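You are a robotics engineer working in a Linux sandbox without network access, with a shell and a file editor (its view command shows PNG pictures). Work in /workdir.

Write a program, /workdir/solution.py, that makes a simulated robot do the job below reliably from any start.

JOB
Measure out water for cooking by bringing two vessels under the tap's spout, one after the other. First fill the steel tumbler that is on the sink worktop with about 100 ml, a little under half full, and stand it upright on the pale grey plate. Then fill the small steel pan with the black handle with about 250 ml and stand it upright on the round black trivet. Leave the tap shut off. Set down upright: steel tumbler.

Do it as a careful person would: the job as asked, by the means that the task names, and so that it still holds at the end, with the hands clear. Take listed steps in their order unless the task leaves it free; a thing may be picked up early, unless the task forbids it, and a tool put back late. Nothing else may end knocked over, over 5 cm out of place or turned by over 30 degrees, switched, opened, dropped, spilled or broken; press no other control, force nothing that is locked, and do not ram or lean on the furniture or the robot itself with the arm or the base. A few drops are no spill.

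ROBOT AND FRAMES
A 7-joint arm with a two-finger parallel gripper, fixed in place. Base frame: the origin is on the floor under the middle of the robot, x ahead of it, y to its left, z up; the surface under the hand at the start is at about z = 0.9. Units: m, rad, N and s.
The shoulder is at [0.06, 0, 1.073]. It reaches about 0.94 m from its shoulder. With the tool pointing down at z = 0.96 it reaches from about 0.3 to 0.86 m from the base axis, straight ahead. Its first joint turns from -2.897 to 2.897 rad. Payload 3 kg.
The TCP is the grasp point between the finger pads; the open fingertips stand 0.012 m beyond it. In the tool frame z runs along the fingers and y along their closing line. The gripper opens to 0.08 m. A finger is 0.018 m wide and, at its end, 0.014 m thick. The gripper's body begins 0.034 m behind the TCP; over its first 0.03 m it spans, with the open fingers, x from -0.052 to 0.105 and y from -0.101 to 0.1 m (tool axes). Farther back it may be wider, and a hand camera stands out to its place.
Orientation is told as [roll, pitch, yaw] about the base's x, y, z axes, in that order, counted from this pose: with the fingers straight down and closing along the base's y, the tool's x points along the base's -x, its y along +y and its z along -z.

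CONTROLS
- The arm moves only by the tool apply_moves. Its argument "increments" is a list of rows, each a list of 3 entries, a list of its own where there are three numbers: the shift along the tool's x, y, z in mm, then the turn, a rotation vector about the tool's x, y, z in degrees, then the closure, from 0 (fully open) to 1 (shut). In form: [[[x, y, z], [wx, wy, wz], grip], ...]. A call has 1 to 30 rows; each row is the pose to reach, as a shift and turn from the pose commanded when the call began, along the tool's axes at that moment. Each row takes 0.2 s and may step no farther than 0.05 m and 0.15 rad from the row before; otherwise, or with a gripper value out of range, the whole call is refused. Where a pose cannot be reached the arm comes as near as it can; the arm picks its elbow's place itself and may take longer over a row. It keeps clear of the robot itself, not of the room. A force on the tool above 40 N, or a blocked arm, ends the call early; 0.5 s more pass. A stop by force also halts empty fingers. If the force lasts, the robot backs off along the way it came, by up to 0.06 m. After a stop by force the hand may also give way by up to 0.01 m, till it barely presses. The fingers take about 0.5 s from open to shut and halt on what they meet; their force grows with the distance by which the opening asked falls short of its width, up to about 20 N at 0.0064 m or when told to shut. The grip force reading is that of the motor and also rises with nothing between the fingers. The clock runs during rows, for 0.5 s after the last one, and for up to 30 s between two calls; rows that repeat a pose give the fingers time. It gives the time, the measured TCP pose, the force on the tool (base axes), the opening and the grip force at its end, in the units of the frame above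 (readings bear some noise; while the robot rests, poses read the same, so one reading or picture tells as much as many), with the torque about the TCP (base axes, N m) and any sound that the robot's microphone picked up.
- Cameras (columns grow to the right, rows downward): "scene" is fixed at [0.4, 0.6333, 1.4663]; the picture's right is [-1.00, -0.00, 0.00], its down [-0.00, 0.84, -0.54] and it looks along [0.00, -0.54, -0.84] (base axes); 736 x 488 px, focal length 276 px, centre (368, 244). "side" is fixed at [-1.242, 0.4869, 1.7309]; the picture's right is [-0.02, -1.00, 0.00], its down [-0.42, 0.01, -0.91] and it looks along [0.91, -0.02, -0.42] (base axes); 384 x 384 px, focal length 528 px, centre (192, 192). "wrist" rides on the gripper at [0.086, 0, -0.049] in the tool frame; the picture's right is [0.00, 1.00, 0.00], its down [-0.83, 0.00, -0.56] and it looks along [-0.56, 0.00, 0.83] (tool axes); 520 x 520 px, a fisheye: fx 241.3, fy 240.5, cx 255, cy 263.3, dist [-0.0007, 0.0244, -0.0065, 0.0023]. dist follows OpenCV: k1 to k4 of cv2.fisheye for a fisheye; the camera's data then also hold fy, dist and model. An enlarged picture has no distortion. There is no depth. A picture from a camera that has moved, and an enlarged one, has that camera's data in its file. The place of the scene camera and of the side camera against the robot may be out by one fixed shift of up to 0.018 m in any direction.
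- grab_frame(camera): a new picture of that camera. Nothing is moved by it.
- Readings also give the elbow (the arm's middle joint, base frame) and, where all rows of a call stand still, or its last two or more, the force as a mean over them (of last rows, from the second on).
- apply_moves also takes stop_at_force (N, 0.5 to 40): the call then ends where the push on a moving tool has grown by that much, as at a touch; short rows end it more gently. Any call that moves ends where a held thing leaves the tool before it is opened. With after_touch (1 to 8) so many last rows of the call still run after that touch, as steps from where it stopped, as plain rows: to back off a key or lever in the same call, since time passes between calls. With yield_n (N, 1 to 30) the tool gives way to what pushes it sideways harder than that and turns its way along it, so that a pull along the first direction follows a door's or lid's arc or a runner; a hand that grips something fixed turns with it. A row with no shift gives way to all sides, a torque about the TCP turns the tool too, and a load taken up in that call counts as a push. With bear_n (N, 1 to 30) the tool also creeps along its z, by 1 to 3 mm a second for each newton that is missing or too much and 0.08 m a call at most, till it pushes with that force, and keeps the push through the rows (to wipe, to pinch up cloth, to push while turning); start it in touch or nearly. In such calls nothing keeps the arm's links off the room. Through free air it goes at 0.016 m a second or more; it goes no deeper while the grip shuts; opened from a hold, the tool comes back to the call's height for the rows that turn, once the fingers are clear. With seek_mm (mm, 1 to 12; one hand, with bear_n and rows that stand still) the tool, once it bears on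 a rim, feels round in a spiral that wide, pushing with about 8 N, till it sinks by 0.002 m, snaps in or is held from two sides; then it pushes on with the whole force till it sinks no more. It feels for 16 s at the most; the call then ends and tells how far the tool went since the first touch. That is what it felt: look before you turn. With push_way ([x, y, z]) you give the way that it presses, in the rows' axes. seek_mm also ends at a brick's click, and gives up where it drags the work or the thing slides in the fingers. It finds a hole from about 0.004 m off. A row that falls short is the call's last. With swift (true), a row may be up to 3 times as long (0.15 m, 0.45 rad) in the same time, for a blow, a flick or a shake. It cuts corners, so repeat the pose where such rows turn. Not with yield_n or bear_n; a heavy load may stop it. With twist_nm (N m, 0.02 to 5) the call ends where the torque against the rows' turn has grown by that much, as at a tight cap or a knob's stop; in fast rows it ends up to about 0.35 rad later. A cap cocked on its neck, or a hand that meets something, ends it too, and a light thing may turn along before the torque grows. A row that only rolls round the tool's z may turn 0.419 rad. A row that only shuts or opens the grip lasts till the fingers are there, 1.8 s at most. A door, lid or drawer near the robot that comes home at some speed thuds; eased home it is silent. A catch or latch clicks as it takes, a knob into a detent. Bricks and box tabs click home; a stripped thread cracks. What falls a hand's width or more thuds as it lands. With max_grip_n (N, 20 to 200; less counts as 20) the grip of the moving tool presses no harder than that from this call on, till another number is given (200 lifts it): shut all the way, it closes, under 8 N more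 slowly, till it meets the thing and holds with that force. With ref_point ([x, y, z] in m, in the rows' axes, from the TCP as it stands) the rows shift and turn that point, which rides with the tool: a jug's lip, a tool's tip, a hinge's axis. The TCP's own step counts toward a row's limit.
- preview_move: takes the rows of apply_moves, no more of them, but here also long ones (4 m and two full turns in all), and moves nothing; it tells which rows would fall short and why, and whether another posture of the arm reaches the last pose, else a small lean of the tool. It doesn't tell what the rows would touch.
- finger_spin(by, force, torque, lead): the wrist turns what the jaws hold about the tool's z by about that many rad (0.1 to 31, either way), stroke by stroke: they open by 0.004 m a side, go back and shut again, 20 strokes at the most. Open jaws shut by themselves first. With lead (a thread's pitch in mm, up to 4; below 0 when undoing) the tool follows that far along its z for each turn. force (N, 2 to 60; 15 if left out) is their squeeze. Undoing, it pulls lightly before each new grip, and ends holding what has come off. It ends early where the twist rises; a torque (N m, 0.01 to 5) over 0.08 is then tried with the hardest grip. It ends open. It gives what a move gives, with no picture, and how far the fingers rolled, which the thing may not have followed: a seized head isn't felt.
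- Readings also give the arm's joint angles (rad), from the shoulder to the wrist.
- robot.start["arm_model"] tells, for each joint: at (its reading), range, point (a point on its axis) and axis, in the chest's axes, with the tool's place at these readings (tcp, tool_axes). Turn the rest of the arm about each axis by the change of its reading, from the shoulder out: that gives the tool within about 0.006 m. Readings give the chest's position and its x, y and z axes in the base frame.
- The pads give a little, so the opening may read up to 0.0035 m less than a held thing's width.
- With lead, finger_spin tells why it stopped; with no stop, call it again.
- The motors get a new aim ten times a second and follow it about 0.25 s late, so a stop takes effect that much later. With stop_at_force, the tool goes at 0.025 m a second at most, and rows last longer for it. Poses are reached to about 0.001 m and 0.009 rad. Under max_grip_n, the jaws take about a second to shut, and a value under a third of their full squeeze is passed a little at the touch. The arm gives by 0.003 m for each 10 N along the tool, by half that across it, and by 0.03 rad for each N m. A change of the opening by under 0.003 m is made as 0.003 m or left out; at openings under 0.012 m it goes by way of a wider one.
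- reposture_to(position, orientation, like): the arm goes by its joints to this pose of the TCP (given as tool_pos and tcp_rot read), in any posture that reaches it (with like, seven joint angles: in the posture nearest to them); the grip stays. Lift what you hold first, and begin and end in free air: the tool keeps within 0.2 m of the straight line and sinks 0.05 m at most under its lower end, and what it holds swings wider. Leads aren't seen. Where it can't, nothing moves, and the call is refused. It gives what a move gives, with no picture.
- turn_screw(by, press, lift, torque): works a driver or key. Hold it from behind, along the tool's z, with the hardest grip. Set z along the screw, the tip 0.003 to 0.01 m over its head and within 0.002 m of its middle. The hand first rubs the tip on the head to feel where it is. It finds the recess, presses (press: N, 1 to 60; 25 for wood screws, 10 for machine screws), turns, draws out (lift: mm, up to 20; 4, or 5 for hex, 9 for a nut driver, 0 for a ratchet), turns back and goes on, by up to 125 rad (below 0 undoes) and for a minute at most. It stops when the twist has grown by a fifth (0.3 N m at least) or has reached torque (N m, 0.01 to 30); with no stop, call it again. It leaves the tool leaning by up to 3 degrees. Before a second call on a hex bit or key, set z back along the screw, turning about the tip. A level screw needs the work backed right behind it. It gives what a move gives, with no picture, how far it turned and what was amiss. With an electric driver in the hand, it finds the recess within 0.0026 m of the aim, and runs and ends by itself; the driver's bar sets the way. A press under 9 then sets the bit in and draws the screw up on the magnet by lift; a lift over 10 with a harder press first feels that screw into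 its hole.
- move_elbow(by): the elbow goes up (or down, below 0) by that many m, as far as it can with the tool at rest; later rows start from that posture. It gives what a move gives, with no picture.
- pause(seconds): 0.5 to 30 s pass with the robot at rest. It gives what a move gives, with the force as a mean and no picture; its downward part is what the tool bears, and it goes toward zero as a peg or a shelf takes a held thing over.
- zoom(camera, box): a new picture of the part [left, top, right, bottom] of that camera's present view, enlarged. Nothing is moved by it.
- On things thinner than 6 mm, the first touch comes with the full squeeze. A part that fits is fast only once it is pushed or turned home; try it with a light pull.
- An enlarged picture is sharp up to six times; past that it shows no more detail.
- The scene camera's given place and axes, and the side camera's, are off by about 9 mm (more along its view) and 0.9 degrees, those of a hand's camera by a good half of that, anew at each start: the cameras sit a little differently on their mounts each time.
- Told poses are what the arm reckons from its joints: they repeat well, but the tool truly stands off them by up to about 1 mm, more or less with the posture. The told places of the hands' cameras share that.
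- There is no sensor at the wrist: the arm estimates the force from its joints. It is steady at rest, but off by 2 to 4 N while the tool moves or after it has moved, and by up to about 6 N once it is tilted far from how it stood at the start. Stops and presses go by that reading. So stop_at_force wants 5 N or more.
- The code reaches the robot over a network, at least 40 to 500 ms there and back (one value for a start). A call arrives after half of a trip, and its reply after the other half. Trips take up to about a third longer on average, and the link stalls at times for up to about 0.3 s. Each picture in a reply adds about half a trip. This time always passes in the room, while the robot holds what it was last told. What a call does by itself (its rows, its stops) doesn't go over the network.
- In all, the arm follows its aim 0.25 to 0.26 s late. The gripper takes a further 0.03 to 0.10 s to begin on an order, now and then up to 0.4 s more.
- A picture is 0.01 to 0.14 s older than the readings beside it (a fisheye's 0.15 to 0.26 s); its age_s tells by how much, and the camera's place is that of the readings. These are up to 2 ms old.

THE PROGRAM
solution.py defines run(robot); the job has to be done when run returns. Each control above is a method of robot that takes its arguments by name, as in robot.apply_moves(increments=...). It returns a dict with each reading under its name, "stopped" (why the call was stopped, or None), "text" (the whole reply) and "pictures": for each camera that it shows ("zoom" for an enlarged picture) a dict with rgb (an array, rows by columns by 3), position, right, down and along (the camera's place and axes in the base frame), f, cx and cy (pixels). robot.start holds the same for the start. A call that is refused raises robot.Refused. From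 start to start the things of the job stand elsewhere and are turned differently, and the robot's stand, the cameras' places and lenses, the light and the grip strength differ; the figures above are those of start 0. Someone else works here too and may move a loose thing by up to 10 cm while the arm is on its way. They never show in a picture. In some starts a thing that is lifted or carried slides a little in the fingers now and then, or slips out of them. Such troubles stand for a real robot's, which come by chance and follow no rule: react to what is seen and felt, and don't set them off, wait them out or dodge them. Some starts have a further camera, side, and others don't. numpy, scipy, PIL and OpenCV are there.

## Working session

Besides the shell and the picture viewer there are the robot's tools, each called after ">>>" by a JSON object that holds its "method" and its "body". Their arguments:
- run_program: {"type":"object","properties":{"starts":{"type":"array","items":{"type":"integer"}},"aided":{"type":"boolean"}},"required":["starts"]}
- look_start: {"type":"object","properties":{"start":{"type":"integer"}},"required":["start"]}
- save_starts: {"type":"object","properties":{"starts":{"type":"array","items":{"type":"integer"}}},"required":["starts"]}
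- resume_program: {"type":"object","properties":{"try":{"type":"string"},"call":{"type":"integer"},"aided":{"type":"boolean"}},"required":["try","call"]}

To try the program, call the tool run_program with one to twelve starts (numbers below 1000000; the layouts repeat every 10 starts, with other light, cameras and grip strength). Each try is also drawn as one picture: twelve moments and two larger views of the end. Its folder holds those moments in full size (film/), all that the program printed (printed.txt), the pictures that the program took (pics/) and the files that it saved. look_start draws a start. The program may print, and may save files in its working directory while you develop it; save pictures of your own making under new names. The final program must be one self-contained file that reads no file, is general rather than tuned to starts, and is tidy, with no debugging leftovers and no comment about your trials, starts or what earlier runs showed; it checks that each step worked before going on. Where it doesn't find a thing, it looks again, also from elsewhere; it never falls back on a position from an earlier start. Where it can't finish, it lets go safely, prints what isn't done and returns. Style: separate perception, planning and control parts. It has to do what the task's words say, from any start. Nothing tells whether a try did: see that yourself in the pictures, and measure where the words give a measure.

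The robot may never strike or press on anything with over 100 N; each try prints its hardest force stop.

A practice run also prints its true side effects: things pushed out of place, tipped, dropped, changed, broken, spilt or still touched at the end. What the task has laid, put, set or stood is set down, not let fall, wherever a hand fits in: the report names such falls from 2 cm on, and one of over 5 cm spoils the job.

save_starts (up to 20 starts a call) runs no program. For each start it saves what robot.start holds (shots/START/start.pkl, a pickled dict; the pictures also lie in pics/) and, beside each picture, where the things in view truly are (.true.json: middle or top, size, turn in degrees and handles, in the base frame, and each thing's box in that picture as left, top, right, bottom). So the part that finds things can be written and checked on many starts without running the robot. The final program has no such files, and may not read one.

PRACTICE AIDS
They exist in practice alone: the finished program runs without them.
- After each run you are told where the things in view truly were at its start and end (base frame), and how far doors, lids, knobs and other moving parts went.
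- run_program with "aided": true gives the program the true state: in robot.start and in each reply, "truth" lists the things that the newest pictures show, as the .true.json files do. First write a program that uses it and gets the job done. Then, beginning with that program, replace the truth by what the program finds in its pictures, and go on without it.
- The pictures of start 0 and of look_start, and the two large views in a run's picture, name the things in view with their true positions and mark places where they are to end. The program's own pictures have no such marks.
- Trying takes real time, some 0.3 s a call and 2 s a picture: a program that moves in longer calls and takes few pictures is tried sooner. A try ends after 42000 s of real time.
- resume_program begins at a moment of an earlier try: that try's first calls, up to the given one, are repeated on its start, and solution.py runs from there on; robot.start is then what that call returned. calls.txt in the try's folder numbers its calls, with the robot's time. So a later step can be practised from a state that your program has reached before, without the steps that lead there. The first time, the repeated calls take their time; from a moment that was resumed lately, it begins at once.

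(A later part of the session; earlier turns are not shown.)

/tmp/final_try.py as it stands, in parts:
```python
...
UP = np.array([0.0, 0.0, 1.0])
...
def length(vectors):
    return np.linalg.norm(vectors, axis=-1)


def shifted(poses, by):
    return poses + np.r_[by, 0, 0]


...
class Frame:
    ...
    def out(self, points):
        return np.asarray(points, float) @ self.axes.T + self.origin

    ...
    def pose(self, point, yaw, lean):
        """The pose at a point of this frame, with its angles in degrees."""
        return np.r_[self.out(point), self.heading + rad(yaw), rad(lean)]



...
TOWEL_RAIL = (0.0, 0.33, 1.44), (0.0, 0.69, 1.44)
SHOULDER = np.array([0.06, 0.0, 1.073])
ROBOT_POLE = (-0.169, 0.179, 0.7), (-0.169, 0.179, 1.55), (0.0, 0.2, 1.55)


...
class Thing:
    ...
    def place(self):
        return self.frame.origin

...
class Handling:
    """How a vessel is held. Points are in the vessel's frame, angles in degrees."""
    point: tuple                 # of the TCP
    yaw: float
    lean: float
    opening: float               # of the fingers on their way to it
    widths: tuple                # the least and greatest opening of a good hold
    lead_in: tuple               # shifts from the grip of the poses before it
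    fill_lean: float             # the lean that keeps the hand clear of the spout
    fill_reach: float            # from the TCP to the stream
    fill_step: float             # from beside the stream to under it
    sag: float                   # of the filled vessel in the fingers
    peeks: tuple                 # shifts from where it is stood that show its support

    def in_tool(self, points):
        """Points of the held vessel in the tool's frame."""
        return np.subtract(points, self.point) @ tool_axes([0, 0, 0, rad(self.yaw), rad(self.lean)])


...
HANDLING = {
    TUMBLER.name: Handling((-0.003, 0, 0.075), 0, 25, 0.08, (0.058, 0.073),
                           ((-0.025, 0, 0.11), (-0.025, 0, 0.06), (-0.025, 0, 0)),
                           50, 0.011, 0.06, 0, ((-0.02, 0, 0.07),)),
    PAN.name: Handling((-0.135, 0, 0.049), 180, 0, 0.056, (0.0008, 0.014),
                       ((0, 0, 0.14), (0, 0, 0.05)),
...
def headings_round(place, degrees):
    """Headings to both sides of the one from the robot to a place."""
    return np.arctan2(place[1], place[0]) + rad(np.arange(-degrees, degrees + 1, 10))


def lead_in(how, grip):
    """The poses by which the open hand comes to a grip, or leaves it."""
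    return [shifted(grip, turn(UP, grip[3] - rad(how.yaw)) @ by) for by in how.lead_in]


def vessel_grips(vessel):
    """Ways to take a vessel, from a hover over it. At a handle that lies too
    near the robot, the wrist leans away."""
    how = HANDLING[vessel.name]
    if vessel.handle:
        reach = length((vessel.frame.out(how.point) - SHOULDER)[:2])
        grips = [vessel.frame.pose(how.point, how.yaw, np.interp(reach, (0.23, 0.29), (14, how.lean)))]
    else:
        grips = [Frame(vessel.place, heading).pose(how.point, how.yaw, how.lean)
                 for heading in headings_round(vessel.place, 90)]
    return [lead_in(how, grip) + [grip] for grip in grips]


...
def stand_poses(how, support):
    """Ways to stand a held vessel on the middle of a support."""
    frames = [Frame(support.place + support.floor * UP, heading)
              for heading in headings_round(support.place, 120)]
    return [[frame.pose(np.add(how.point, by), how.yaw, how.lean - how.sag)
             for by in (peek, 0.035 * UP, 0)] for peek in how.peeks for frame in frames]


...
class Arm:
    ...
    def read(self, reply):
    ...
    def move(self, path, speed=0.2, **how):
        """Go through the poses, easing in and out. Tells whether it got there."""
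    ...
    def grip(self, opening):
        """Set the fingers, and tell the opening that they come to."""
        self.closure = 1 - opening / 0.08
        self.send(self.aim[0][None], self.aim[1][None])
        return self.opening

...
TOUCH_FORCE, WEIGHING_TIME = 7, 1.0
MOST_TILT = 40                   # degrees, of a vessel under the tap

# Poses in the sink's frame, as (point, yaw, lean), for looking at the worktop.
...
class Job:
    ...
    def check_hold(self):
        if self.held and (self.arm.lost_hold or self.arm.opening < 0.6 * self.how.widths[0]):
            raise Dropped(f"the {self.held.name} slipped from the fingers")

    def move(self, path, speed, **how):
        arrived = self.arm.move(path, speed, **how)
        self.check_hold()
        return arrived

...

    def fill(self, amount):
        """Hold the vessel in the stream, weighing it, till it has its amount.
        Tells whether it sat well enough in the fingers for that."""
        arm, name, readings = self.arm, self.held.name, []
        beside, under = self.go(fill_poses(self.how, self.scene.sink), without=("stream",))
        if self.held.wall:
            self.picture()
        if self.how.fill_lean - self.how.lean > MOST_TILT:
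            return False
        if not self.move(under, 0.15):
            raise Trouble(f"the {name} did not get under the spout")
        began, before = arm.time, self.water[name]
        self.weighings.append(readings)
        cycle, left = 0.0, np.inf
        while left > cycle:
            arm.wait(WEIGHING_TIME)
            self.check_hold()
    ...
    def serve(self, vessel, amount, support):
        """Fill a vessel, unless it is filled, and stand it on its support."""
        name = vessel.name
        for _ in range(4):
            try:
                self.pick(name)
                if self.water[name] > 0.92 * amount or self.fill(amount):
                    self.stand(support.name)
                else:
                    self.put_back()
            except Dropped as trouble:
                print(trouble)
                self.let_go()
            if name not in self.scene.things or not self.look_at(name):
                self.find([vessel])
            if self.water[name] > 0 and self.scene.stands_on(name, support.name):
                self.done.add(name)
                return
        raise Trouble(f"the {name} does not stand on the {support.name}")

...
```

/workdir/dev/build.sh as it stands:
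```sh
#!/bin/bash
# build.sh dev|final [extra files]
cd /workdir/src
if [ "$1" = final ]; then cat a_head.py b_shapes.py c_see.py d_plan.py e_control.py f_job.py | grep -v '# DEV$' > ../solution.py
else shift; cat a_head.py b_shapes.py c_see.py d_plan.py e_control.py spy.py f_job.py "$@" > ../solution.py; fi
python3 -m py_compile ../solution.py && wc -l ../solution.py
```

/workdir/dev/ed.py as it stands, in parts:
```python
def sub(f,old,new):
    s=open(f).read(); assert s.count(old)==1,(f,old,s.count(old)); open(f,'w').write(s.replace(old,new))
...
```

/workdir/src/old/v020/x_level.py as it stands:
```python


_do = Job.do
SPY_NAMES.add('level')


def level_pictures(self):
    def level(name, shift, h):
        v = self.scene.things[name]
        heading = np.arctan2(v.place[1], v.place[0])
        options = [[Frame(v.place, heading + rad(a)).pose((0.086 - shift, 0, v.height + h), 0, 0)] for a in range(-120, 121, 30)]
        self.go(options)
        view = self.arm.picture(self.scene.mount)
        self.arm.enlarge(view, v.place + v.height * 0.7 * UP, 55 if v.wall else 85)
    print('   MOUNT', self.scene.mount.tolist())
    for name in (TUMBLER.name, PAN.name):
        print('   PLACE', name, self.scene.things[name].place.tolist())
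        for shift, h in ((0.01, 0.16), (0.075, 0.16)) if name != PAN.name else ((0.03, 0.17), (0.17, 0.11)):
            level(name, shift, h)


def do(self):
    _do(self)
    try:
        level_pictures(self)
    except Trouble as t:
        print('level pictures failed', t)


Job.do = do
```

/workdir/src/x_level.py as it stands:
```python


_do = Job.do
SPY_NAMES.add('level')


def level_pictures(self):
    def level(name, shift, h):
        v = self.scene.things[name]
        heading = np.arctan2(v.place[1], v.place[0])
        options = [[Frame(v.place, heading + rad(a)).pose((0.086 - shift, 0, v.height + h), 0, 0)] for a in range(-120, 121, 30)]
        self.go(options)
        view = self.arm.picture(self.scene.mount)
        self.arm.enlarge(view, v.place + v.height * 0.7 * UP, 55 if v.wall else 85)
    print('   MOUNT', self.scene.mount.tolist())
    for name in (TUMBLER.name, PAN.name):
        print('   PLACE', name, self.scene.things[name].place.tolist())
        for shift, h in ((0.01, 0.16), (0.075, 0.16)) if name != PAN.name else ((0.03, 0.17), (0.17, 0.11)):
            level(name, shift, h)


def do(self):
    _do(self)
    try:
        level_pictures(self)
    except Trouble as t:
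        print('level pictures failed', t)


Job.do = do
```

```bash
cd /workdir/src; python3 - <<'E'
exec(open('../dev/ed.py').read())
sub('b_shapes.py','''SHOULDER = np.array([0.06, 0.0, 1.073])
''','''SHOULDER = np.array([0.06, 0.0, 1.073])
NEAREST = 0.3                    # from the shoulder, for a hand that points down
''')
sub('d_plan.py','''        reach = length((vessel.frame.out(how.point) - SHOULDER)[:2])
        grips = [vessel.frame.pose(how.point, how.yaw, np.interp(reach, (0.23, 0.29), (14, how.lean)))]
''','''        lean = np.interp(stretch(vessel.frame.out(how.point)), (0.2, NEAREST), (20, how.lean))
        grips = [vessel.frame.pose(how.point, how.yaw, lean)]
''')
sub('d_plan.py','''def lead_in(how, grip):''','''def stretch(point):
    return length((point - SHOULDER)[:2])


def lead_in(how, grip):''')
sub('d_plan.py','''              for heading in headings_round(support.place, 120)]
''','''              for heading in headings_round(support.place, 120)]
    frames = [frame for frame in frames if stretch(frame.out(how.point)) > NEAREST + 0.01]
''')
sub('d_plan.py','''    lean: float
    opening''','''    lean: float
    slack: float                 # by how much the lean may differ while it is filled
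    opening''')
sub('d_plan.py','Handling((-0.003, 0, 0.075), 0, 25, 0.08,','Handling((-0.003, 0, 0.075), 0, 25, 15, 0.08,')
sub('d_plan.py','Handling((-0.135, 0, 0.049), 180, 0, 0.056,','Handling((-0.135, 0, 0.049), 180, 0, 3, 0.056,')
sub('f_job.py','''MOST_TILT = 40                   # degrees, of a vessel under the tap
''','')
sub('f_job.py','''        arm, name, readings = self.arm, self.held.name, []
        beside,''','''        arm, name, readings = self.arm, self.held.name, []
        if self.held_askew():
            return False
        beside,''')
sub('f_job.py','''        if self.how.fill_lean - self.how.lean > MOST_TILT:
''','''        if self.held_askew():
''')
sub('f_job.py','''    def fill(self, amount):''','''    def held_askew(self):
        return abs(self.how.lean - HANDLING[self.held.name].lean) > self.how.slack

    def fill(self, amount):''')
sub('f_job.py','''        """Fill a vessel, unless it is filled, and stand it on its support."""''','''        """Fill a vessel, unless it is filled, and stand it on its support.
        One that is held askew is stood back and taken anew."""''')
E
grep -n "stretch" c_see.py; cat > x_lean.py <<'E'


_grips = vessel_grips
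_first = [True]
_pb = Job.put_back


def put_back(self):
    _pb(self)
    _first[0] = False


Job.put_back = put_back


def vessel_grips(vessel):
    global SHOULDER
    keep = SHOULDER
    if vessel.handle and _first[0]:
        SHOULDER = vessel.frame.out((-0.135 - (0.2 if vessel.place[0] < 0.35 else 0.25), 0, 0))
    ways = _grips(vessel)
    SHOULDER = keep
    return ways
E
sed -i 's/\bstretch(/outreach(/g' d_plan.py; grep -n outreach d_plan.py; ../dev/build.sh final; cp ../solution.py /tmp/final_try.py; cd ../dev; (python3 mc.py $(seq 1 14) > /tmp/mc1.txt & python3 mc.py $(seq 15 28) > /tmp/mc2.txt; wait); cat /tmp/mc1.txt /tmp/mc2.txt | cut -c1-220; ./build.sh dev x_level.py x_lean.py
```

```text
325:    readings. The force reading jumps now and then; each stretch between two
336:        for stretch in np.split(run, np.flatnonzero(wobble > 5.8 * noise) + 1):
337:            times = stretch[:, 0] - stretch[:, 0].mean()
338:            rise, span = rise - times @ stretch[:, 3], span + times @ times
259:def outreach(point):
273:        lean = np.interp(outreach(vessel.frame.out(how.point)), (0.2, NEAREST), (20, how.lean))
295:    frames = [frame for frame in frames if outreach(frame.out(how.point)) > NEAREST + 0.01]
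1287 ../solution.py
1 FAIL at stand plate: no clear way for the arm (np.int64(0), np.float64(0.838), np.float64(-0.238)) ste(-0.14,0.33) pla(-0.17,0.54) tri(-0.42,0.55) pan(-0.30,0.33,-121) moved tri(-0.47,0.63) t 76 cpu 10
2 ok (np.int64(45), np.float64(0.788), np.float64(-0.188)) ste(-0.12,0.36) pla(-0.21,0.51) tri(-0.44,0.61) pan(-0.32,0.32,-7) moved tri(-0.44,0.67) t 208 cpu 14
3 ok (np.int64(45), np.float64(0.788), np.float64(-0.188)) ste(-0.16,0.33) pla(-0.19,0.52) tri(-0.41,0.56) pan(-0.34,0.33,1) moved ste(-0.21,0.29) t 204 cpu 13
4 FAIL at stand plate: no clear way for the arm (np.int64(45), np.float64(0.888), np.float64(-0.238)) ste(-0.13,0.34) pla(-0.16,0.54) tri(-0.44,0.60) pan(-0.31,0.35,-132) moved pan(-0.26,0.31,-132) t 75 cpu 9
5 ok (np.int64(45), np.float64(0.888), np.float64(-0.188)) ste(-0.17,0.32) pla(-0.20,0.51) tri(-0.46,0.64) pan(-0.31,0.32,2) moved pan(-0.37,0.35,4) t 203 cpu 13
6 ok (np.int64(0), np.float64(0.838), np.float64(-0.238)) ste(-0.08,0.35) pla(-0.18,0.54) tri(-0.41,0.56) pan(-0.37,0.34,-2) moved tri(-0.41,0.61) t 199 cpu 13
7 ok (np.int64(45), np.float64(0.838), np.float64(-0.238)) ste(-0.12,0.39) pla(-0.17,0.56) tri(-0.39,0.57) pan(-0.36,0.33,-88) moved pan(-0.32,0.31,-88) t 199 cpu 12
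8 ok (np.int64(45), np.float64(0.788), np.float64(-0.188)) ste(-0.09,0.32) pla(-0.19,0.54) tri(-0.45,0.59) pan(-0.35,0.32,-61) moved pan(-0.41,0.31,-60) t 206 cpu 14
9 ok (np.int64(0), np.float64(0.838), np.float64(-0.238)) ste(-0.11,0.38) pla(-0.17,0.58) tri(-0.46,0.59) pan(-0.33,0.31,4) moved pla(-0.15,0.52) t 201 cpu 14
10 ok (np.int64(45), np.float64(0.888), np.float64(-0.188)) ste(-0.12,0.29) pla(-0.18,0.58) tri(-0.43,0.64) pan(-0.29,0.32,-6) moved tri(-0.40,0.55) t 203 cpu 14
11 ok (np.int64(0), np.float64(0.788), np.float64(-0.238)) ste(-0.16,0.38) pla(-0.22,0.52) tri(-0.39,0.61) pan(-0.34,0.33,-8) moved pan(-0.41,0.29,-4) t 224 cpu 18
12 ok (np.int64(45), np.float64(0.788), np.float64(-0.238)) ste(-0.14,0.31) pla(-0.18,0.52) tri(-0.40,0.63) pan(-0.38,0.33,-117) moved pan(-0.41,0.38,-117) t 201 cpu 13
13 ok (np.int64(45), np.float64(0.888), np.float64(-0.238)) ste(-0.08,0.28) pla(-0.18,0.59) tri(-0.45,0.57) pan(-0.32,0.34,4) moved  t 197 cpu 12
14 ok (np.int64(0), np.float64(0.838), np.float64(-0.238)) ste(-0.11,0.34) pla(-0.17,0.57) tri(-0.43,0.60) pan(-0.30,0.31,6) moved ste(-0.12,0.28) t 198 cpu 12
15 ok (np.int64(45), np.float64(0.888), np.float64(-0.238)) ste(-0.12,0.30) pla(-0.18,0.54) tri(-0.43,0.64) pan(-0.29,0.34,-63) moved ste(-0.07,0.35) t 201 cpu 15
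16 ok (np.int64(45), np.float64(0.838), np.float64(-0.238)) ste(-0.11,0.28) pla(-0.17,0.58) tri(-0.46,0.62) pan(-0.36,0.34,-2) moved pan(-0.28,0.31,2) t 199 cpu 14
17 ok (np.int64(45), np.float64(0.888), np.float64(-0.188)) ste(-0.15,0.32) pla(-0.19,0.56) tri(-0.41,0.55) pan(-0.35,0.33,-2) moved pan(-0.43,0.31,-7) t 198 cpu 13
18 ok (np.int64(45), np.float64(0.838), np.float64(-0.188)) ste(-0.08,0.34) pla(-0.18,0.56) tri(-0.43,0.56) pan(-0.35,0.34,173) moved pla(-0.10,0.56) t 202 cpu 14
19 ok (np.int64(45), np.float64(0.838), np.float64(-0.188)) ste(-0.14,0.36) pla(-0.17,0.55) tri(-0.44,0.63) pan(-0.28,0.33,-88) moved tri(-0.39,0.65) t 203 cpu 13
20 ok (np.int64(45), np.float64(0.788), np.float64(-0.188)) ste(-0.13,0.29) pla(-0.21,0.59) tri(-0.41,0.59) pan(-0.31,0.32,0) moved pla(-0.17,0.57) t 207 cpu 13
21 ok (np.int64(0), np.float64(0.838), np.float64(-0.188)) ste(-0.11,0.39) pla(-0.19,0.52) tri(-0.39,0.61) pan(-0.36,0.34,173) moved pan(-0.30,0.32,175) t 205 cpu 13
22 ok (np.int64(45), np.float64(0.838), np.float64(-0.238)) ste(-0.13,0.39) pla(-0.17,0.58) tri(-0.46,0.60) pan(-0.31,0.31,2) moved ste(-0.18,0.41) t 204 cpu 15
23 ok (np.int64(0), np.float64(0.838), np.float64(-0.188)) ste(-0.11,0.37) pla(-0.21,0.53) tri(-0.41,0.59) pan(-0.33,0.32,174) moved pan(-0.37,0.39,173) t 210 cpu 14
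24 ok (np.int64(0), np.float64(0.788), np.float64(-0.238)) ste(-0.12,0.34) pla(-0.17,0.52) tri(-0.41,0.62) pan(-0.30,0.33,0) moved tri(-0.37,0.59) t 200 cpu 15
25 ok (np.int64(45), np.float64(0.788), np.float64(-0.238)) ste(-0.17,0.30) pla(-0.16,0.57) tri(-0.45,0.57) pan(-0.30,0.35,-2) moved ste(-0.08,0.32) t 208 cpu 14
26 ok (np.int64(45), np.float64(0.838), np.float64(-0.238)) ste(-0.10,0.34) pla(-0.18,0.52) tri(-0.42,0.57) pan(-0.32,0.32,3) moved ste(-0.13,0.29) t 202 cpu 13
27 ok (np.int64(0), np.float64(0.838), np.float64(-0.188)) ste(-0.09,0.37) pla(-0.22,0.53) tri(-0.44,0.63) pan(-0.34,0.32,-3) moved ste(-0.10,0.30) t 199 cpu 12
28 ok (np.int64(45), np.float64(0.888), np.float64(-0.188)) ste(-0.17,0.32) pla(-0.17,0.59) tri(-0.42,0.62) pan(-0.34,0.34,88) moved pla(-0.12,0.57) t 203 cpu 12
1412 ../solution.py
```

>>> {"method": "run_program", "body": {"starts": [19,14], "aided": true}}

```text
start 19: the program ran to its end; ended at 281 s after 139 calls; force stops 0; side effects: none; picture: runs/026_start19/film.png
truly, at the start (base frame, m): steel tumbler middle [0.67, 0.102, 0.947], turned -151.0 degrees; side plate middle [0.604, 0.333, 0.911], turned -91.0 degrees; milk pan middle [0.425, 0.093, 0.949], turned 180.0 degrees; trivet middle [0.376, 0.336, 0.909], turned 78.0 degrees; tap spout middle [0.71, -0.239, 1.172], turned to 0.0 degrees (shut 0.0, open 60.0)
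truly, at the end (base frame, m): steel tumbler middle [0.604, 0.332, 0.952], turned -100.0 degrees; side plate middle [0.604, 0.333, 0.911], turned -91.0 degrees; milk pan middle [0.309, 0.364, 0.967], turned 162.0 degrees; trivet middle [0.376, 0.336, 0.909], turned 78.0 degrees; tongs middle [0.128, 0.691, 0.915], turned 70.0 degrees; mixer speed dial middle [0.597, 0.63, 0.985], turned to 0.0 degrees (shut 0.0, open 120.0)
truly, parts that move: tap spout turns from 0 (shut) to 60 (open) degrees: 0 at the start, 0 to 0 on the way, 0 at the end; tap lever turns from 0 (shut) to 40 (open) degrees: 0 at the start, 0 to 5.7 on the way, 0 at the end; mixer speed dial turns from 0 (shut) to 120 (open) degrees: 0 at the start, 0 to 0 on the way, 0 at the end
steel tumbler: 100 ml
pan: 250 ml
Done: both vessels are filled and stand in their places, and the tap is shut

start 14: the program ran to its end; ended at 283 s after 153 calls; force stops 0; side effects: none; picture: runs/026_start14/film.png
truly, at the start (base frame, m): steel tumbler middle [0.341, 0.62, 0.947], turned 131.0 degrees; side plate middle [0.212, 0.733, 0.911], turned -46.0 degrees; milk pan middle [0.234, 0.437, 0.949], turned -135.0 degrees; trivet middle [0.017, 0.591, 0.909], turned -130.0 degrees; tap spout middle [0.671, 0.404, 1.172], turned to 0.0 degrees (shut 0.0, open 60.0)
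truly, at the end (base frame, m): steel tumbler middle [0.211, 0.733, 0.952], turned -135.0 degrees; side plate middle [0.212, 0.733, 0.911], turned -46.0 degrees; milk pan middle [-0.043, 0.629, 0.967], turned 149.0 degrees; trivet middle [0.017, 0.591, 0.909], turned -130.0 degrees; mixer speed dial middle [-0.024, 0.939, 0.985], turned to 0.0 degrees (shut 0.0, open 120.0); ladle middle [-0.28, 0.753, 0.944], turned 127.0 degrees; mixer jar middle [0.06, 0.986, 1.153], turned -45.0 degrees; mixer middle [0.042, 1.004, 0.975], turned -45.0 degrees
truly, parts that move: tap spout turns from 0 (shut) to 60 (open) degrees: 0 at the start, 0 to 0 on the way, 0 at the end; tap lever turns from 0 (shut) to 40 (open) degrees: 0 at the start, 0 to 6 on the way, 0 at the end; mixer speed dial turns from 0 (shut) to 120 (open) degrees: 0 at the start, 0 to 0 on the way, 0 at the end; crockery unit drawer slides from 0 (shut) to 475 (open) mm: 0 at the start, 0 to 0 on the way, 0 at the end
steel tumbler: 100 ml
pan: 256 ml
Done: both vessels are filled and stand in their places, and the tap is shut
```

```bash
cd /workdir/runs; for s in 19 14; do echo == $s; grep -nE "TRUE milk|flow|broke" 026_start$s/log.txt | cut -c1-230 | head -40; done; cd ../dev; python3 lev.py 026_start19 026_start14
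```

```text
== 19
84:   flow 7.30 own 7.62 +- 1.41 lever 7.28 in stream 13.70
119:      TRUE milk pan [0.423, 0.094, 0.984] tilt 1 yaw -179.0 now None in tool [ 0.056 -0.005 -0.009]
122:      TRUE milk pan [0.431, 0.119, 0.985] tilt 2 yaw 161.0 now None in tool [ 0.056 -0.004 -0.01 ]
124:      TRUE milk pan [0.431, 0.12, 0.948] tilt 4 yaw 161.0 now None in tool [ 0.056 -0.005 -0.009]
126:      TRUE milk pan [0.433, 0.119, 0.949] tilt 0 yaw 161.0 now None in tool [ 0.059 -0.004 -0.011]
145:      TRUE milk pan [0.432, 0.119, 0.983] tilt 0 yaw 161.0 now None in tool [ 0.057 -0.003  0.   ]
148:      TRUE milk pan [0.51, -0.079, 0.979] tilt 8 yaw 120.0 now None in tool [ 0.057 -0.004  0.   ]
150:      TRUE milk pan [0.552, -0.152, 0.977] tilt 8 yaw 120.0 now None in tool [ 0.057 -0.004  0.001]
170:      TRUE milk pan [0.511, -0.079, 0.977] tilt 7 yaw 120.0 now None in tool [ 0.058 -0.004  0.001]
171:   flow 7.43 own 7.87 +- 0.21 lever 7.28 in stream 33.70
175:      TRUE milk pan [0.459, 0.197, 1.016] tilt 2 yaw 162.0 now None in tool [ 0.057 -0.004  0.001]
180:      TRUE milk pan [0.307, 0.364, 1.004] tilt 2 yaw 162.0 now None in tool [ 0.057 -0.003  0.001]
184:      TRUE milk pan [0.308, 0.364, 0.967] tilt 1 yaw 161.0 now None in tool [ 0.057 -0.004  0.001]
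== 14
93:   flow 7.29 own 7.51 +- 1.22 lever 7.27 in stream 13.70
109:   approach broke plate 2 False False
146:   approach broke pan 2 False False
161:      TRUE milk pan [0.234, 0.436, 0.982] tilt 2 yaw -134.0 now None in tool [ 0.054 -0.004 -0.018]
164:      TRUE milk pan [0.228, 0.443, 0.984] tilt 1 yaw -140.0 now None in tool [ 0.054 -0.004 -0.017]
166:      TRUE milk pan [0.228, 0.443, 0.949] tilt 0 yaw -140.0 now None in tool [ 0.054 -0.005 -0.016]
186:      TRUE milk pan [0.228, 0.443, 0.982] tilt 0 yaw -140.0 now None in tool [ 0.057 -0.004  0.001]
189:      TRUE milk pan [0.415, 0.375, 0.978] tilt 8 yaw 165.0 now None in tool [ 0.057 -0.003  0.001]
191:      TRUE milk pan [0.498, 0.354, 0.977] tilt 7 yaw 165.0 now None in tool [ 0.058 -0.004  0.001]
213:      TRUE milk pan [0.416, 0.375, 0.977] tilt 8 yaw 166.0 now None in tool [ 0.058 -0.004  0.001]
214:   flow 7.33 own 7.51 +- 0.34 lever 7.27 in stream 34.90
218:      TRUE milk pan [0.179, 0.623, 1.019] tilt 2 yaw 149.0 now None in tool [ 0.057 -0.003  0.   ]
224:      TRUE milk pan [-0.045, 0.629, 1.003] tilt 1 yaw 148.0 now None in tool [ 0.057 -0.003  0.001]
228:      TRUE milk pan [-0.044, 0.63, 0.967] tilt 2 yaw 148.0 now None in tool [ 0.058 -0.004  0.   ]
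026_start19 steel tumbler 2 r 0.0286 z 0.0480 score 0.060
026_start19 pan 2 r 0.0639 z 0.0256 score 0.036
026_start14 steel tumbler 2 r 0.0278 z 0.0504 score 0.034
026_start14 pan 2 r 0.0633 z 0.0272 score 0.061
```

```bash
cd /workdir/src; cat > x_drop.py <<'E'


_pick = Job.pick
_dropped = set()


def pick(self, name):
    _pick(self, name)
    if name not in _dropped:
        _dropped.add(name)
        self.arm.grip(self.how.opening)
        if self.held.wall:
            self.arm.move(shifted(self.arm.pose, 0.01 * UP), 0.05)
            self.arm.grip(0.0)
        else:
            self.arm.lost_hold = True
        self.check_hold()


Job.pick = pick
E
../dev/build.sh dev x_level.py x_drop.py
```

```text
1409 ../solution.py
```

>>> {"method": "run_program", "body": {"starts": [50,57], "aided": true}}

```text
start 50: the program ran to its end; ended at 352 s after 179 calls; force stops 0; side effects: none; picture: runs/027_start50/film.png
truly, at the start (base frame, m): steel tumbler middle [0.403, 0.591, 0.947], turned -50.0 degrees; side plate middle [0.218, 0.697, 0.911], turned 38.0 degrees; milk pan middle [0.27, 0.402, 0.949], turned -135.0 degrees; trivet middle [0.062, 0.52, 0.909], turned -58.0 degrees; tap spout middle [0.706, 0.369, 1.172], turned to 0.0 degrees (shut 0.0, open 60.0)
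truly, at the end (base frame, m): steel tumbler middle [0.219, 0.695, 0.952], turned 61.0 degrees; side plate middle [0.218, 0.697, 0.911], turned 38.0 degrees; milk pan middle [0.004, 0.567, 0.967], turned 143.0 degrees; trivet middle [0.062, 0.52, 0.909], turned -58.0 degrees; ladle middle [-0.244, 0.718, 0.944], turned 127.0 degrees; mixer speed dial middle [0.012, 0.903, 0.985], turned to 0.0 degrees (shut 0.0, open 120.0)
truly, parts that move: tap spout turns from 0 (shut) to 60 (open) degrees: 0 at the start, 0 to 0 on the way, 0 at the end; tap lever turns from 0 (shut) to 40 (open) degrees: 0 at the start, 0 to 5.8 on the way, 0 at the end; mixer speed dial turns from 0 (shut) to 120 (open) degrees: 0 at the start, 0 to 0 on the way, 0 at the end; crockery unit drawer slides from 0 (shut) to 475 (open) mm: 0 at the start, 0 to 0 on the way, 0 at the end
the steel tumbler slipped from the fingers
steel tumbler: 100 ml
the pan slipped from the fingers
pan: 252 ml
Done: both vessels are filled and stand in their places, and the tap is shut

start 57: the program ran to its end; ended at 346 s after 175 calls; force stops 0; side effects: none; picture: runs/027_start57/film.png
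truly, at the start (base frame, m): steel tumbler middle [0.694, 0.105, 0.947], turned 179.0 degrees; side plate middle [0.578, 0.341, 0.911], turned -65.0 degrees; milk pan middle [0.49, 0.086, 0.949], turned 5.0 degrees; trivet middle [0.336, 0.377, 0.909], turned 2.0 degrees
truly, at the end (base frame, m): steel tumbler middle [0.578, 0.339, 0.952], turned -113.0 degrees; side plate middle [0.578, 0.341, 0.911], turned -65.0 degrees; milk pan middle [0.317, 0.445, 0.967], turned 108.0 degrees; trivet middle [0.336, 0.377, 0.909], turned 2.0 degrees; tongs middle [0.128, 0.691, 0.915], turned 70.0 degrees; ladle middle [0.285, 0.68, 0.944], turned 82.0 degrees; mixer speed dial middle [0.597, 0.63, 0.985], turned to 0.0 degrees (shut 0.0, open 120.0)
truly, parts that move: tap spout turns from 0 (shut) to 60 (open) degrees: 0 at the start, 0 to 0 on the way, 0 at the end; tap lever turns from 0 (shut) to 40 (open) degrees: 0 at the start, 0 to 5.4 on the way, 0 at the end; mixer speed dial turns from 0 (shut) to 120 (open) degrees: 0 at the start, 0 to 0 on the way, 0 at the end; crockery unit drawer slides from 0 (shut) to 475 (open) mm: 0 at the start, 0 to 0 on the way, 0 at the end
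the steel tumbler slipped from the fingers
steel tumbler: 100 ml
the pan slipped from the fingers
pan: 250 ml
Done: both vessels are filled and stand in their places, and the tap is shut
```

```bash
cd /workdir/dev; python3 lev.py 027_start50 027_start57; ./build.sh dev x_level.py
```

```text
027_start50 steel tumbler 2 r 0.0286 z 0.0504 score 0.060
027_start50 pan 2 r 0.0636 z 0.0264 score 0.051
027_start57 steel tumbler 2 r 0.0286 z 0.0480 score 0.059
027_start57 pan 2 r 0.0639 z 0.0256 score 0.057
1389 ../solution.py
```

>>> {"method": "run_program", "body": {"starts": [51,52,53,54,55,56,58,59,60,67], "aided": true}}

```text
start 51: the program ran to its end; ended at 258 s after 141 calls; force stops 0; side effects: none; picture: runs/028_start51/film.png
truly, at the start (base frame, m): steel tumbler middle [0.646, 0.099, 0.947], turned -148.0 degrees; side plate middle [0.6, 0.33, 0.911], turned -90.0 degrees; milk pan middle [0.425, 0.143, 0.949], turned 180.0 degrees; trivet middle [0.375, 0.385, 0.909], turned -99.0 degrees; tap spout middle [0.71, -0.189, 1.172], turned to 0.0 degrees (shut 0.0, open 60.0); tap lever middle [0.788, -0.248, 0.972], turned to 0.0 degrees (shut 0.0, open 40.0); plug middle [0.782, -0.02, 0.916], turned -90.0 degrees
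truly, at the end (base frame, m): steel tumbler middle [0.6, 0.329, 0.952], turned -136.0 degrees; side plate middle [0.6, 0.33, 0.911], turned -90.0 degrees; milk pan middle [0.31, 0.422, 0.967], turned 157.0 degrees; trivet middle [0.375, 0.385, 0.909], turned -99.0 degrees; mixer speed dial middle [0.597, 0.68, 0.985], turned to 0.0 degrees (shut 0.0, open 120.0); ladle middle [0.285, 0.73, 0.944], turned 82.0 degrees
truly, parts that move: tap spout turns from 0 (shut) to 60 (open) degrees: 0 at the start, 0 to 0 on the way, 0 at the end; tap lever turns from 0 (shut) to 40 (open) degrees: 0 at the start, 0 to 5.9 on the way, 0 at the end; mixer speed dial turns from 0 (shut) to 120 (open) degrees: 0 at the start, 0 to 0 on the way, 0 at the end
steel tumbler: 100 ml
pan: 250 ml
Done: both vessels are filled and stand in their places, and the tap is shut

start 52: the program ran to its end; ended at 283 s after 137 calls; force stops 0; side effects: none; picture: runs/028_start52/film.png
truly, at the start (base frame, m): steel tumbler middle [0.451, 0.516, 0.947], turned -142.0 degrees; side plate middle [0.262, 0.658, 0.911], turned -45.0 degrees; milk pan middle [0.27, 0.402, 0.949], turned -135.0 degrees; trivet middle [0.009, 0.558, 0.909], turned 162.0 degrees; tap spout middle [0.706, 0.369, 1.172], turned to 0.0 degrees (shut 0.0, open 60.0)
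truly, at the end (base frame, m): steel tumbler middle [0.261, 0.656, 0.952], turned -79.0 degrees; side plate middle [0.262, 0.658, 0.911], turned -45.0 degrees; milk pan middle [-0.063, 0.532, 0.967], turned -160.0 degrees; trivet middle [0.009, 0.558, 0.909], turned 162.0 degrees; tongs middle [-0.362, 0.614, 0.915], turned 115.0 degrees; ladle middle [-0.244, 0.718, 0.944], turned 127.0 degrees; mixer speed dial middle [0.012, 0.903, 0.985], turned to 0.0 degrees (shut 0.0, open 120.0); mixer jar middle [0.095, 0.951, 1.153], turned -45.0 degrees
truly, parts that move: tap spout turns from 0 (shut) to 60 (open) degrees: 0 at the start, 0 to 0 on the way, 0 at the end; tap lever turns from 0 (shut) to 40 (open) degrees: 0 at the start, 0 to 5 on the way, 0 at the end; mixer speed dial turns from 0 (shut) to 120 (open) degrees: 0 at the start, 0 to 0 on the way, 0 at the end; crockery unit drawer slides from 0 (shut) to 475 (open) mm: 0 at the start, 0 to 0 on the way, 0 at the end
steel tumbler: 101 ml
pan: 254 ml
Done: both vessels are filled and stand in their places, and the tap is shut

start 53: the program ran to its end; ended at 278 s after 132 calls; force stops 0; side effects: none; picture: runs/028_start53/film.png
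truly, at the start (base frame, m): steel tumbler middle [0.653, 0.079, 0.947], turned -28.0 degrees; side plate middle [0.6, 0.28, 0.911], turned -90.0 degrees; milk pan middle [0.425, 0.093, 0.949], turned 180.0 degrees; trivet middle [0.386, 0.377, 0.909], turned -3.0 degrees; tap spout middle [0.71, -0.239, 1.172], turned to 0.0 degrees (shut 0.0, open 60.0); tap lever middle [0.788, -0.298, 0.972], turned to 0.0 degrees (shut 0.0, open 40.0); plug middle [0.782, -0.07, 0.916], turned -90.0 degrees
truly, at the end (base frame, m): steel tumbler middle [0.601, 0.278, 0.952], turned 15.0 degrees; side plate middle [0.6, 0.28, 0.911], turned -90.0 degrees; milk pan middle [0.33, 0.422, 0.967], turned 144.0 degrees; trivet middle [0.386, 0.377, 0.909], turned -3.0 degrees; mixer speed dial middle [0.597, 0.63, 0.985], turned to 0.0 degrees (shut 0.0, open 120.0); tongs middle [0.128, 0.691, 0.915], turned 70.0 degrees; ladle middle [0.285, 0.68, 0.944], turned 82.0 degrees
truly, parts that move: tap spout turns from 0 (shut) to 60 (open) degrees: 0 at the start, 0 to 0 on the way, 0 at the end; tap lever turns from 0 (shut) to 40 (open) degrees: 0 at the start, 0 to 5.8 on the way, 0 at the end; mixer speed dial turns from 0 (shut) to 120 (open) degrees: 0 at the start, 0 to 0 on the way, 0 at the end; mixer drive turns from 0 (shut) to 180 (open) degrees: 0 at the start, 0 to 0 on the way, 0 at the end; crockery unit drawer slides from 0 (shut) to 475 (open) mm: 0 at the start, 0 to 0 on the way, 0 at the end
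steel tumbler: 100 ml
pan: 251 ml
Done: both vessels are filled and stand in their places, and the tap is shut

start 54: the program ran to its end; ended at 298 s after 131 calls; force stops 0; side effects: none; picture: runs/028_start54/film.png
truly, at the start (base frame, m): steel tumbler middle [0.342, 0.62, 0.947], turned 131.0 degrees; side plate middle [0.212, 0.733, 0.911], turned -46.0 degrees; milk pan middle [0.235, 0.437, 0.949], turned -135.0 degrees; trivet middle [0.017, 0.591, 0.909], turned -130.0 degrees
truly, at the end (base frame, m): steel tumbler middle [0.21, 0.729, 0.952], turned -155.0 degrees; side plate middle [0.212, 0.733, 0.911], turned -46.0 degrees; milk pan middle [-0.054, 0.568, 0.967], turned -161.0 degrees; trivet middle [0.017, 0.591, 0.909], turned -130.0 degrees; mixer speed dial middle [-0.023, 0.939, 0.985], turned to 0.0 degrees (shut 0.0, open 120.0); ladle middle [-0.279, 0.753, 0.944], turned 127.0 degrees; tongs middle [-0.398, 0.65, 0.915], turned 115.0 degrees; mixer jar middle [0.06, 0.986, 1.153], turned -45.0 degrees; mixer middle [0.042, 1.004, 0.975], turned -45.0 degrees
truly, parts that move: tap spout turns from 0 (shut) to 60 (open) degrees: 0 at the start, 0 to 0 on the way, 0 at the end; tap lever turns from 0 (shut) to 40 (open) degrees: 0 at the start, 0 to 5 on the way, -0 at the end; mixer speed dial turns from 0 (shut) to 120 (open) degrees: 0 at the start, 0 to 0 on the way, 0 at the end; crockery unit drawer slides from 0 (shut) to 475 (open) mm: 0 at the start, 0 to 0 on the way, 0 at the end
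steel tumbler: 101 ml
pan: 250 ml
Done: both vessels are filled and stand in their places, and the tap is shut

start 55: the program ran to its end; ended at 279 s after 127 calls; force stops 0; side effects: none; picture: runs/028_start55/film.png
truly, at the start (base frame, m): steel tumbler middle [0.433, 0.595, 0.947], turned 133.0 degrees; side plate middle [0.262, 0.658, 0.911], turned -45.0 degrees; milk pan middle [0.27, 0.402, 0.949], turned -135.0 degrees; trivet middle [0.003, 0.535, 0.909], turned 32.0 degrees; tap spout middle [0.706, 0.369, 1.172], turned to 0.0 degrees (shut 0.0, open 60.0)
truly, at the end (base frame, m): steel tumbler middle [0.266, 0.655, 0.952], turned 176.0 degrees; side plate middle [0.262, 0.658, 0.911], turned -45.0 degrees; milk pan middle [-0.058, 0.575, 0.967], turned 150.0 degrees; trivet middle [0.003, 0.535, 0.909], turned 32.0 degrees; tongs middle [-0.362, 0.614, 0.915], turned 115.0 degrees
truly, parts that move: tap spout turns from 0 (shut) to 60 (open) degrees: 0 at the start, 0 to 0 on the way, 0 at the end; tap lever turns from 0 (shut) to 40 (open) degrees: 0 at the start, 0 to 5.8 on the way, 0 at the end; mixer speed dial turns from 0 (shut) to 120 (open) degrees: 0 at the start, 0 to 0 on the way, 0 at the end; crockery unit drawer slides from 0 (shut) to 475 (open) mm: 0 at the start, 0 to 0 on the way, 0 at the end
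steel tumbler: 100 ml
pan: 251 ml
Done: both vessels are filled and stand in their places, and the tap is shut

start 56: the program ran to its end; ended at 247 s after 130 calls; force stops 1, the hardest at 45 N; side effects: none; picture: runs/028_start56/film.png
truly, at the start (base frame, m): steel tumbler middle [0.481, 0.621, 0.947], turned 46.0 degrees; side plate middle [0.291, 0.719, 0.911], turned 145.0 degrees; milk pan middle [0.305, 0.437, 0.949], turned -135.0 degrees; trivet middle [0.069, 0.554, 0.909], turned -48.0 degrees
truly, at the end (base frame, m): steel tumbler middle [0.291, 0.719, 0.952], turned 81.0 degrees; side plate middle [0.291, 0.719, 0.911], turned 144.0 degrees; milk pan middle [0.012, 0.601, 0.967], turned 143.0 degrees; trivet middle [0.069, 0.554, 0.909], turned -48.0 degrees; washing-up liquid middle [0.516, 0.742, 1.012], turned -45.0 degrees; dish-wash bar middle [0.378, 0.887, 0.915], turned -37.0 degrees; steel soap dish middle [0.378, 0.887, 0.907], turned -45.0 degrees; sponge middle [0.59, 0.662, 0.918]; mixer jar middle [0.131, 0.986, 1.153], turned -45.0 degrees; plug middle [0.673, 0.574, 0.916], turned -45.0 degrees
truly, parts that move: tap spout turns from 0 (shut) to 60 (open) degrees: 0 at the start, 0 to 0 on the way, 0 at the end; tap lever turns from 0 (shut) to 40 (open) degrees: 0 at the start, 0 to 6 on the way, 0.1 at the end; mixer speed dial turns from 0 (shut) to 120 (open) degrees: 0 at the start, 0 to 0 on the way, 0 at the end; crockery unit drawer slides from 0 (shut) to 475 (open) mm: 0 at the start, 0 to 0 on the way, 0 at the end
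steel tumbler: 100 ml
pan: 251 ml
level pictures failed no clear way for the arm
Done: both vessels are filled and stand in their places, and the tap is shut

start 58: the program ran to its end; ended at 273 s after 120 calls; force stops 0; side effects: none; picture: runs/028_start58/film.png
truly, at the start (base frame, m): steel tumbler middle [0.45, 0.646, 0.947], turned 96.0 degrees; side plate middle [0.261, 0.728, 0.911], turned -45.0 degrees; milk pan middle [0.27, 0.473, 0.949], turned -135.0 degrees; trivet middle [0.021, 0.61, 0.909], turned -122.0 degrees
truly, at the end (base frame, m): steel tumbler middle [0.263, 0.727, 0.952], turned 141.0 degrees; side plate middle [0.261, 0.728, 0.911], turned -45.0 degrees; milk pan middle [-0.055, 0.592, 0.967], turned -161.0 degrees; trivet middle [0.021, 0.61, 0.909], turned -122.0 degrees; washing-up liquid middle [0.481, 0.778, 1.012], turned -45.0 degrees; sponge middle [0.554, 0.697, 0.918]; dish-wash bar middle [0.343, 0.923, 0.915], turned -37.0 degrees; steel soap dish middle [0.343, 0.923, 0.907], turned -45.0 degrees; plug middle [0.638, 0.61, 0.916], turned -45.0 degrees
truly, parts that move: tap spout turns from 0 (shut) to 60 (open) degrees: 0 at the start, 0 to 0 on the way, 0 at the end; tap lever turns from 0 (shut) to 40 (open) degrees: 0 at the start, 0 to 6.9 on the way, 0 at the end; mixer speed dial turns from 0 (shut) to 120 (open) degrees: 0 at the start, 0 to 0 on the way, 0 at the end; crockery unit drawer slides from 0 (shut) to 475 (open) mm: 0 at the start, 0 to 0 on the way, 0 at the end
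steel tumbler: 99 ml
pan: 251 ml
level pictures failed no clear way for the arm
Done: both vessels are filled and stand in their places, and the tap is shut

start 59: the program ran to its end; ended at 259 s after 129 calls; force stops 0; side effects: none; picture: runs/028_start59/film.png
truly, at the start (base frame, m): steel tumbler middle [0.67, 0.102, 0.947], turned -151.0 degrees; side plate middle [0.604, 0.333, 0.911], turned -91.0 degrees; milk pan middle [0.425, 0.093, 0.949], turned 180.0 degrees; trivet middle [0.376, 0.336, 0.909], turned 78.0 degrees
truly, at the end (base frame, m): steel tumbler middle [0.605, 0.331, 0.952], turned -90.0 degrees; side plate middle [0.604, 0.333, 0.911], turned -91.0 degrees; milk pan middle [0.309, 0.362, 0.967], turned 162.0 degrees; trivet middle [0.376, 0.336, 0.909], turned 78.0 degrees; tongs middle [0.128, 0.691, 0.915], turned 70.0 degrees; mixer speed dial middle [0.597, 0.63, 0.985], turned to 0.0 degrees (shut 0.0, open 120.0)
truly, parts that move: tap spout turns from 0 (shut) to 60 (open) degrees: 0 at the start, 0 to 0 on the way, 0 at the end; tap lever turns from 0 (shut) to 40 (open) degrees: 0 at the start, 0 to 6.1 on the way, -0 at the end; mixer speed dial turns from 0 (shut) to 120 (open) degrees: 0 at the start, 0 to 0 on the way, 0 at the end; mixer drive turns from 0 (shut) to 180 (open) degrees: 0 at the start, 0 to 0 on the way, 0 at the end
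steel tumbler: 100 ml
pan: 250 ml
Done: both vessels are filled and stand in their places, and the tap is shut

start 60: the program ran to its end; ended at 254 s after 138 calls; force stops 0; side effects: none; picture: runs/028_start60/film.png
truly, at the start (base frame, m): steel tumbler middle [0.403, 0.591, 0.947], turned -50.0 degrees; side plate middle [0.218, 0.697, 0.911], turned 38.0 degrees; milk pan middle [0.27, 0.402, 0.949], turned -135.0 degrees; trivet middle [0.062, 0.52, 0.909], turned -58.0 degrees
truly, at the end (base frame, m): steel tumbler middle [0.218, 0.697, 0.952], turned 8.0 degrees; side plate middle [0.218, 0.697, 0.911], turned 38.0 degrees; milk pan middle [0.0, 0.569, 0.967], turned 144.0 degrees; trivet middle [0.062, 0.52, 0.909], turned -58.0 degrees; tongs middle [-0.363, 0.614, 0.915], turned 115.0 degrees
truly, parts that move: tap spout turns from 0 (shut) to 60 (open) degrees: 0 at the start, 0 to 0 on the way, 0 at the end; tap lever turns from 0 (shut) to 40 (open) degrees: 0 at the start, 0 to 5.3 on the way, -0 at the end; mixer speed dial turns from 0 (shut) to 120 (open) degrees: 0 at the start, 0 to 0 on the way, 0 at the end; crockery unit drawer slides from 0 (shut) to 475 (open) mm: 0 at the start, 0 to 0 on the way, 0 at the end
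steel tumbler: 101 ml
pan: 251 ml
Done: both vessels are filled and stand in their places, and the tap is shut

start 67: the program ran to its end; ended at 273 s after 132 calls; force stops 0; side effects: none; picture: runs/028_start67/film.png
truly, at the start (base frame, m): steel tumbler middle [0.694, 0.105, 0.947], turned 179.0 degrees; side plate middle [0.578, 0.341, 0.911], turned -65.0 degrees; milk pan middle [0.49, 0.086, 0.949], turned 5.0 degrees; trivet middle [0.336, 0.377, 0.909], turned 2.0 degrees
truly, at the end (base frame, m): steel tumbler middle [0.579, 0.339, 0.952], turned -99.0 degrees; side plate middle [0.578, 0.341, 0.911], turned -65.0 degrees; milk pan middle [0.316, 0.447, 0.967], turned 108.0 degrees; trivet middle [0.336, 0.377, 0.909], turned 2.0 degrees; tongs middle [0.128, 0.691, 0.915], turned 70.0 degrees; ladle middle [0.285, 0.68, 0.944], turned 82.0 degrees; mixer speed dial middle [0.597, 0.63, 0.985], turned to 0.0 degrees (shut 0.0, open 120.0)
truly, parts that move: tap spout turns from 0 (shut) to 60 (open) degrees: 0 at the start, 0 to 0 on the way, 0 at the end; tap lever turns from 0 (shut) to 40 (open) degrees: 0 at the start, 0 to 5.3 on the way, -0 at the end; mixer speed dial turns from 0 (shut) to 120 (open) degrees: 0 at the start, 0 to 0 on the way, 0 at the end; crockery unit drawer slides from 0 (shut) to 475 (open) mm: 0 at the start, 0 to 0 on the way, 0 at the end
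steel tumbler: 100 ml
pan: 249 ml
Done: both vessels are filled and stand in their places, and the tap is shut
```

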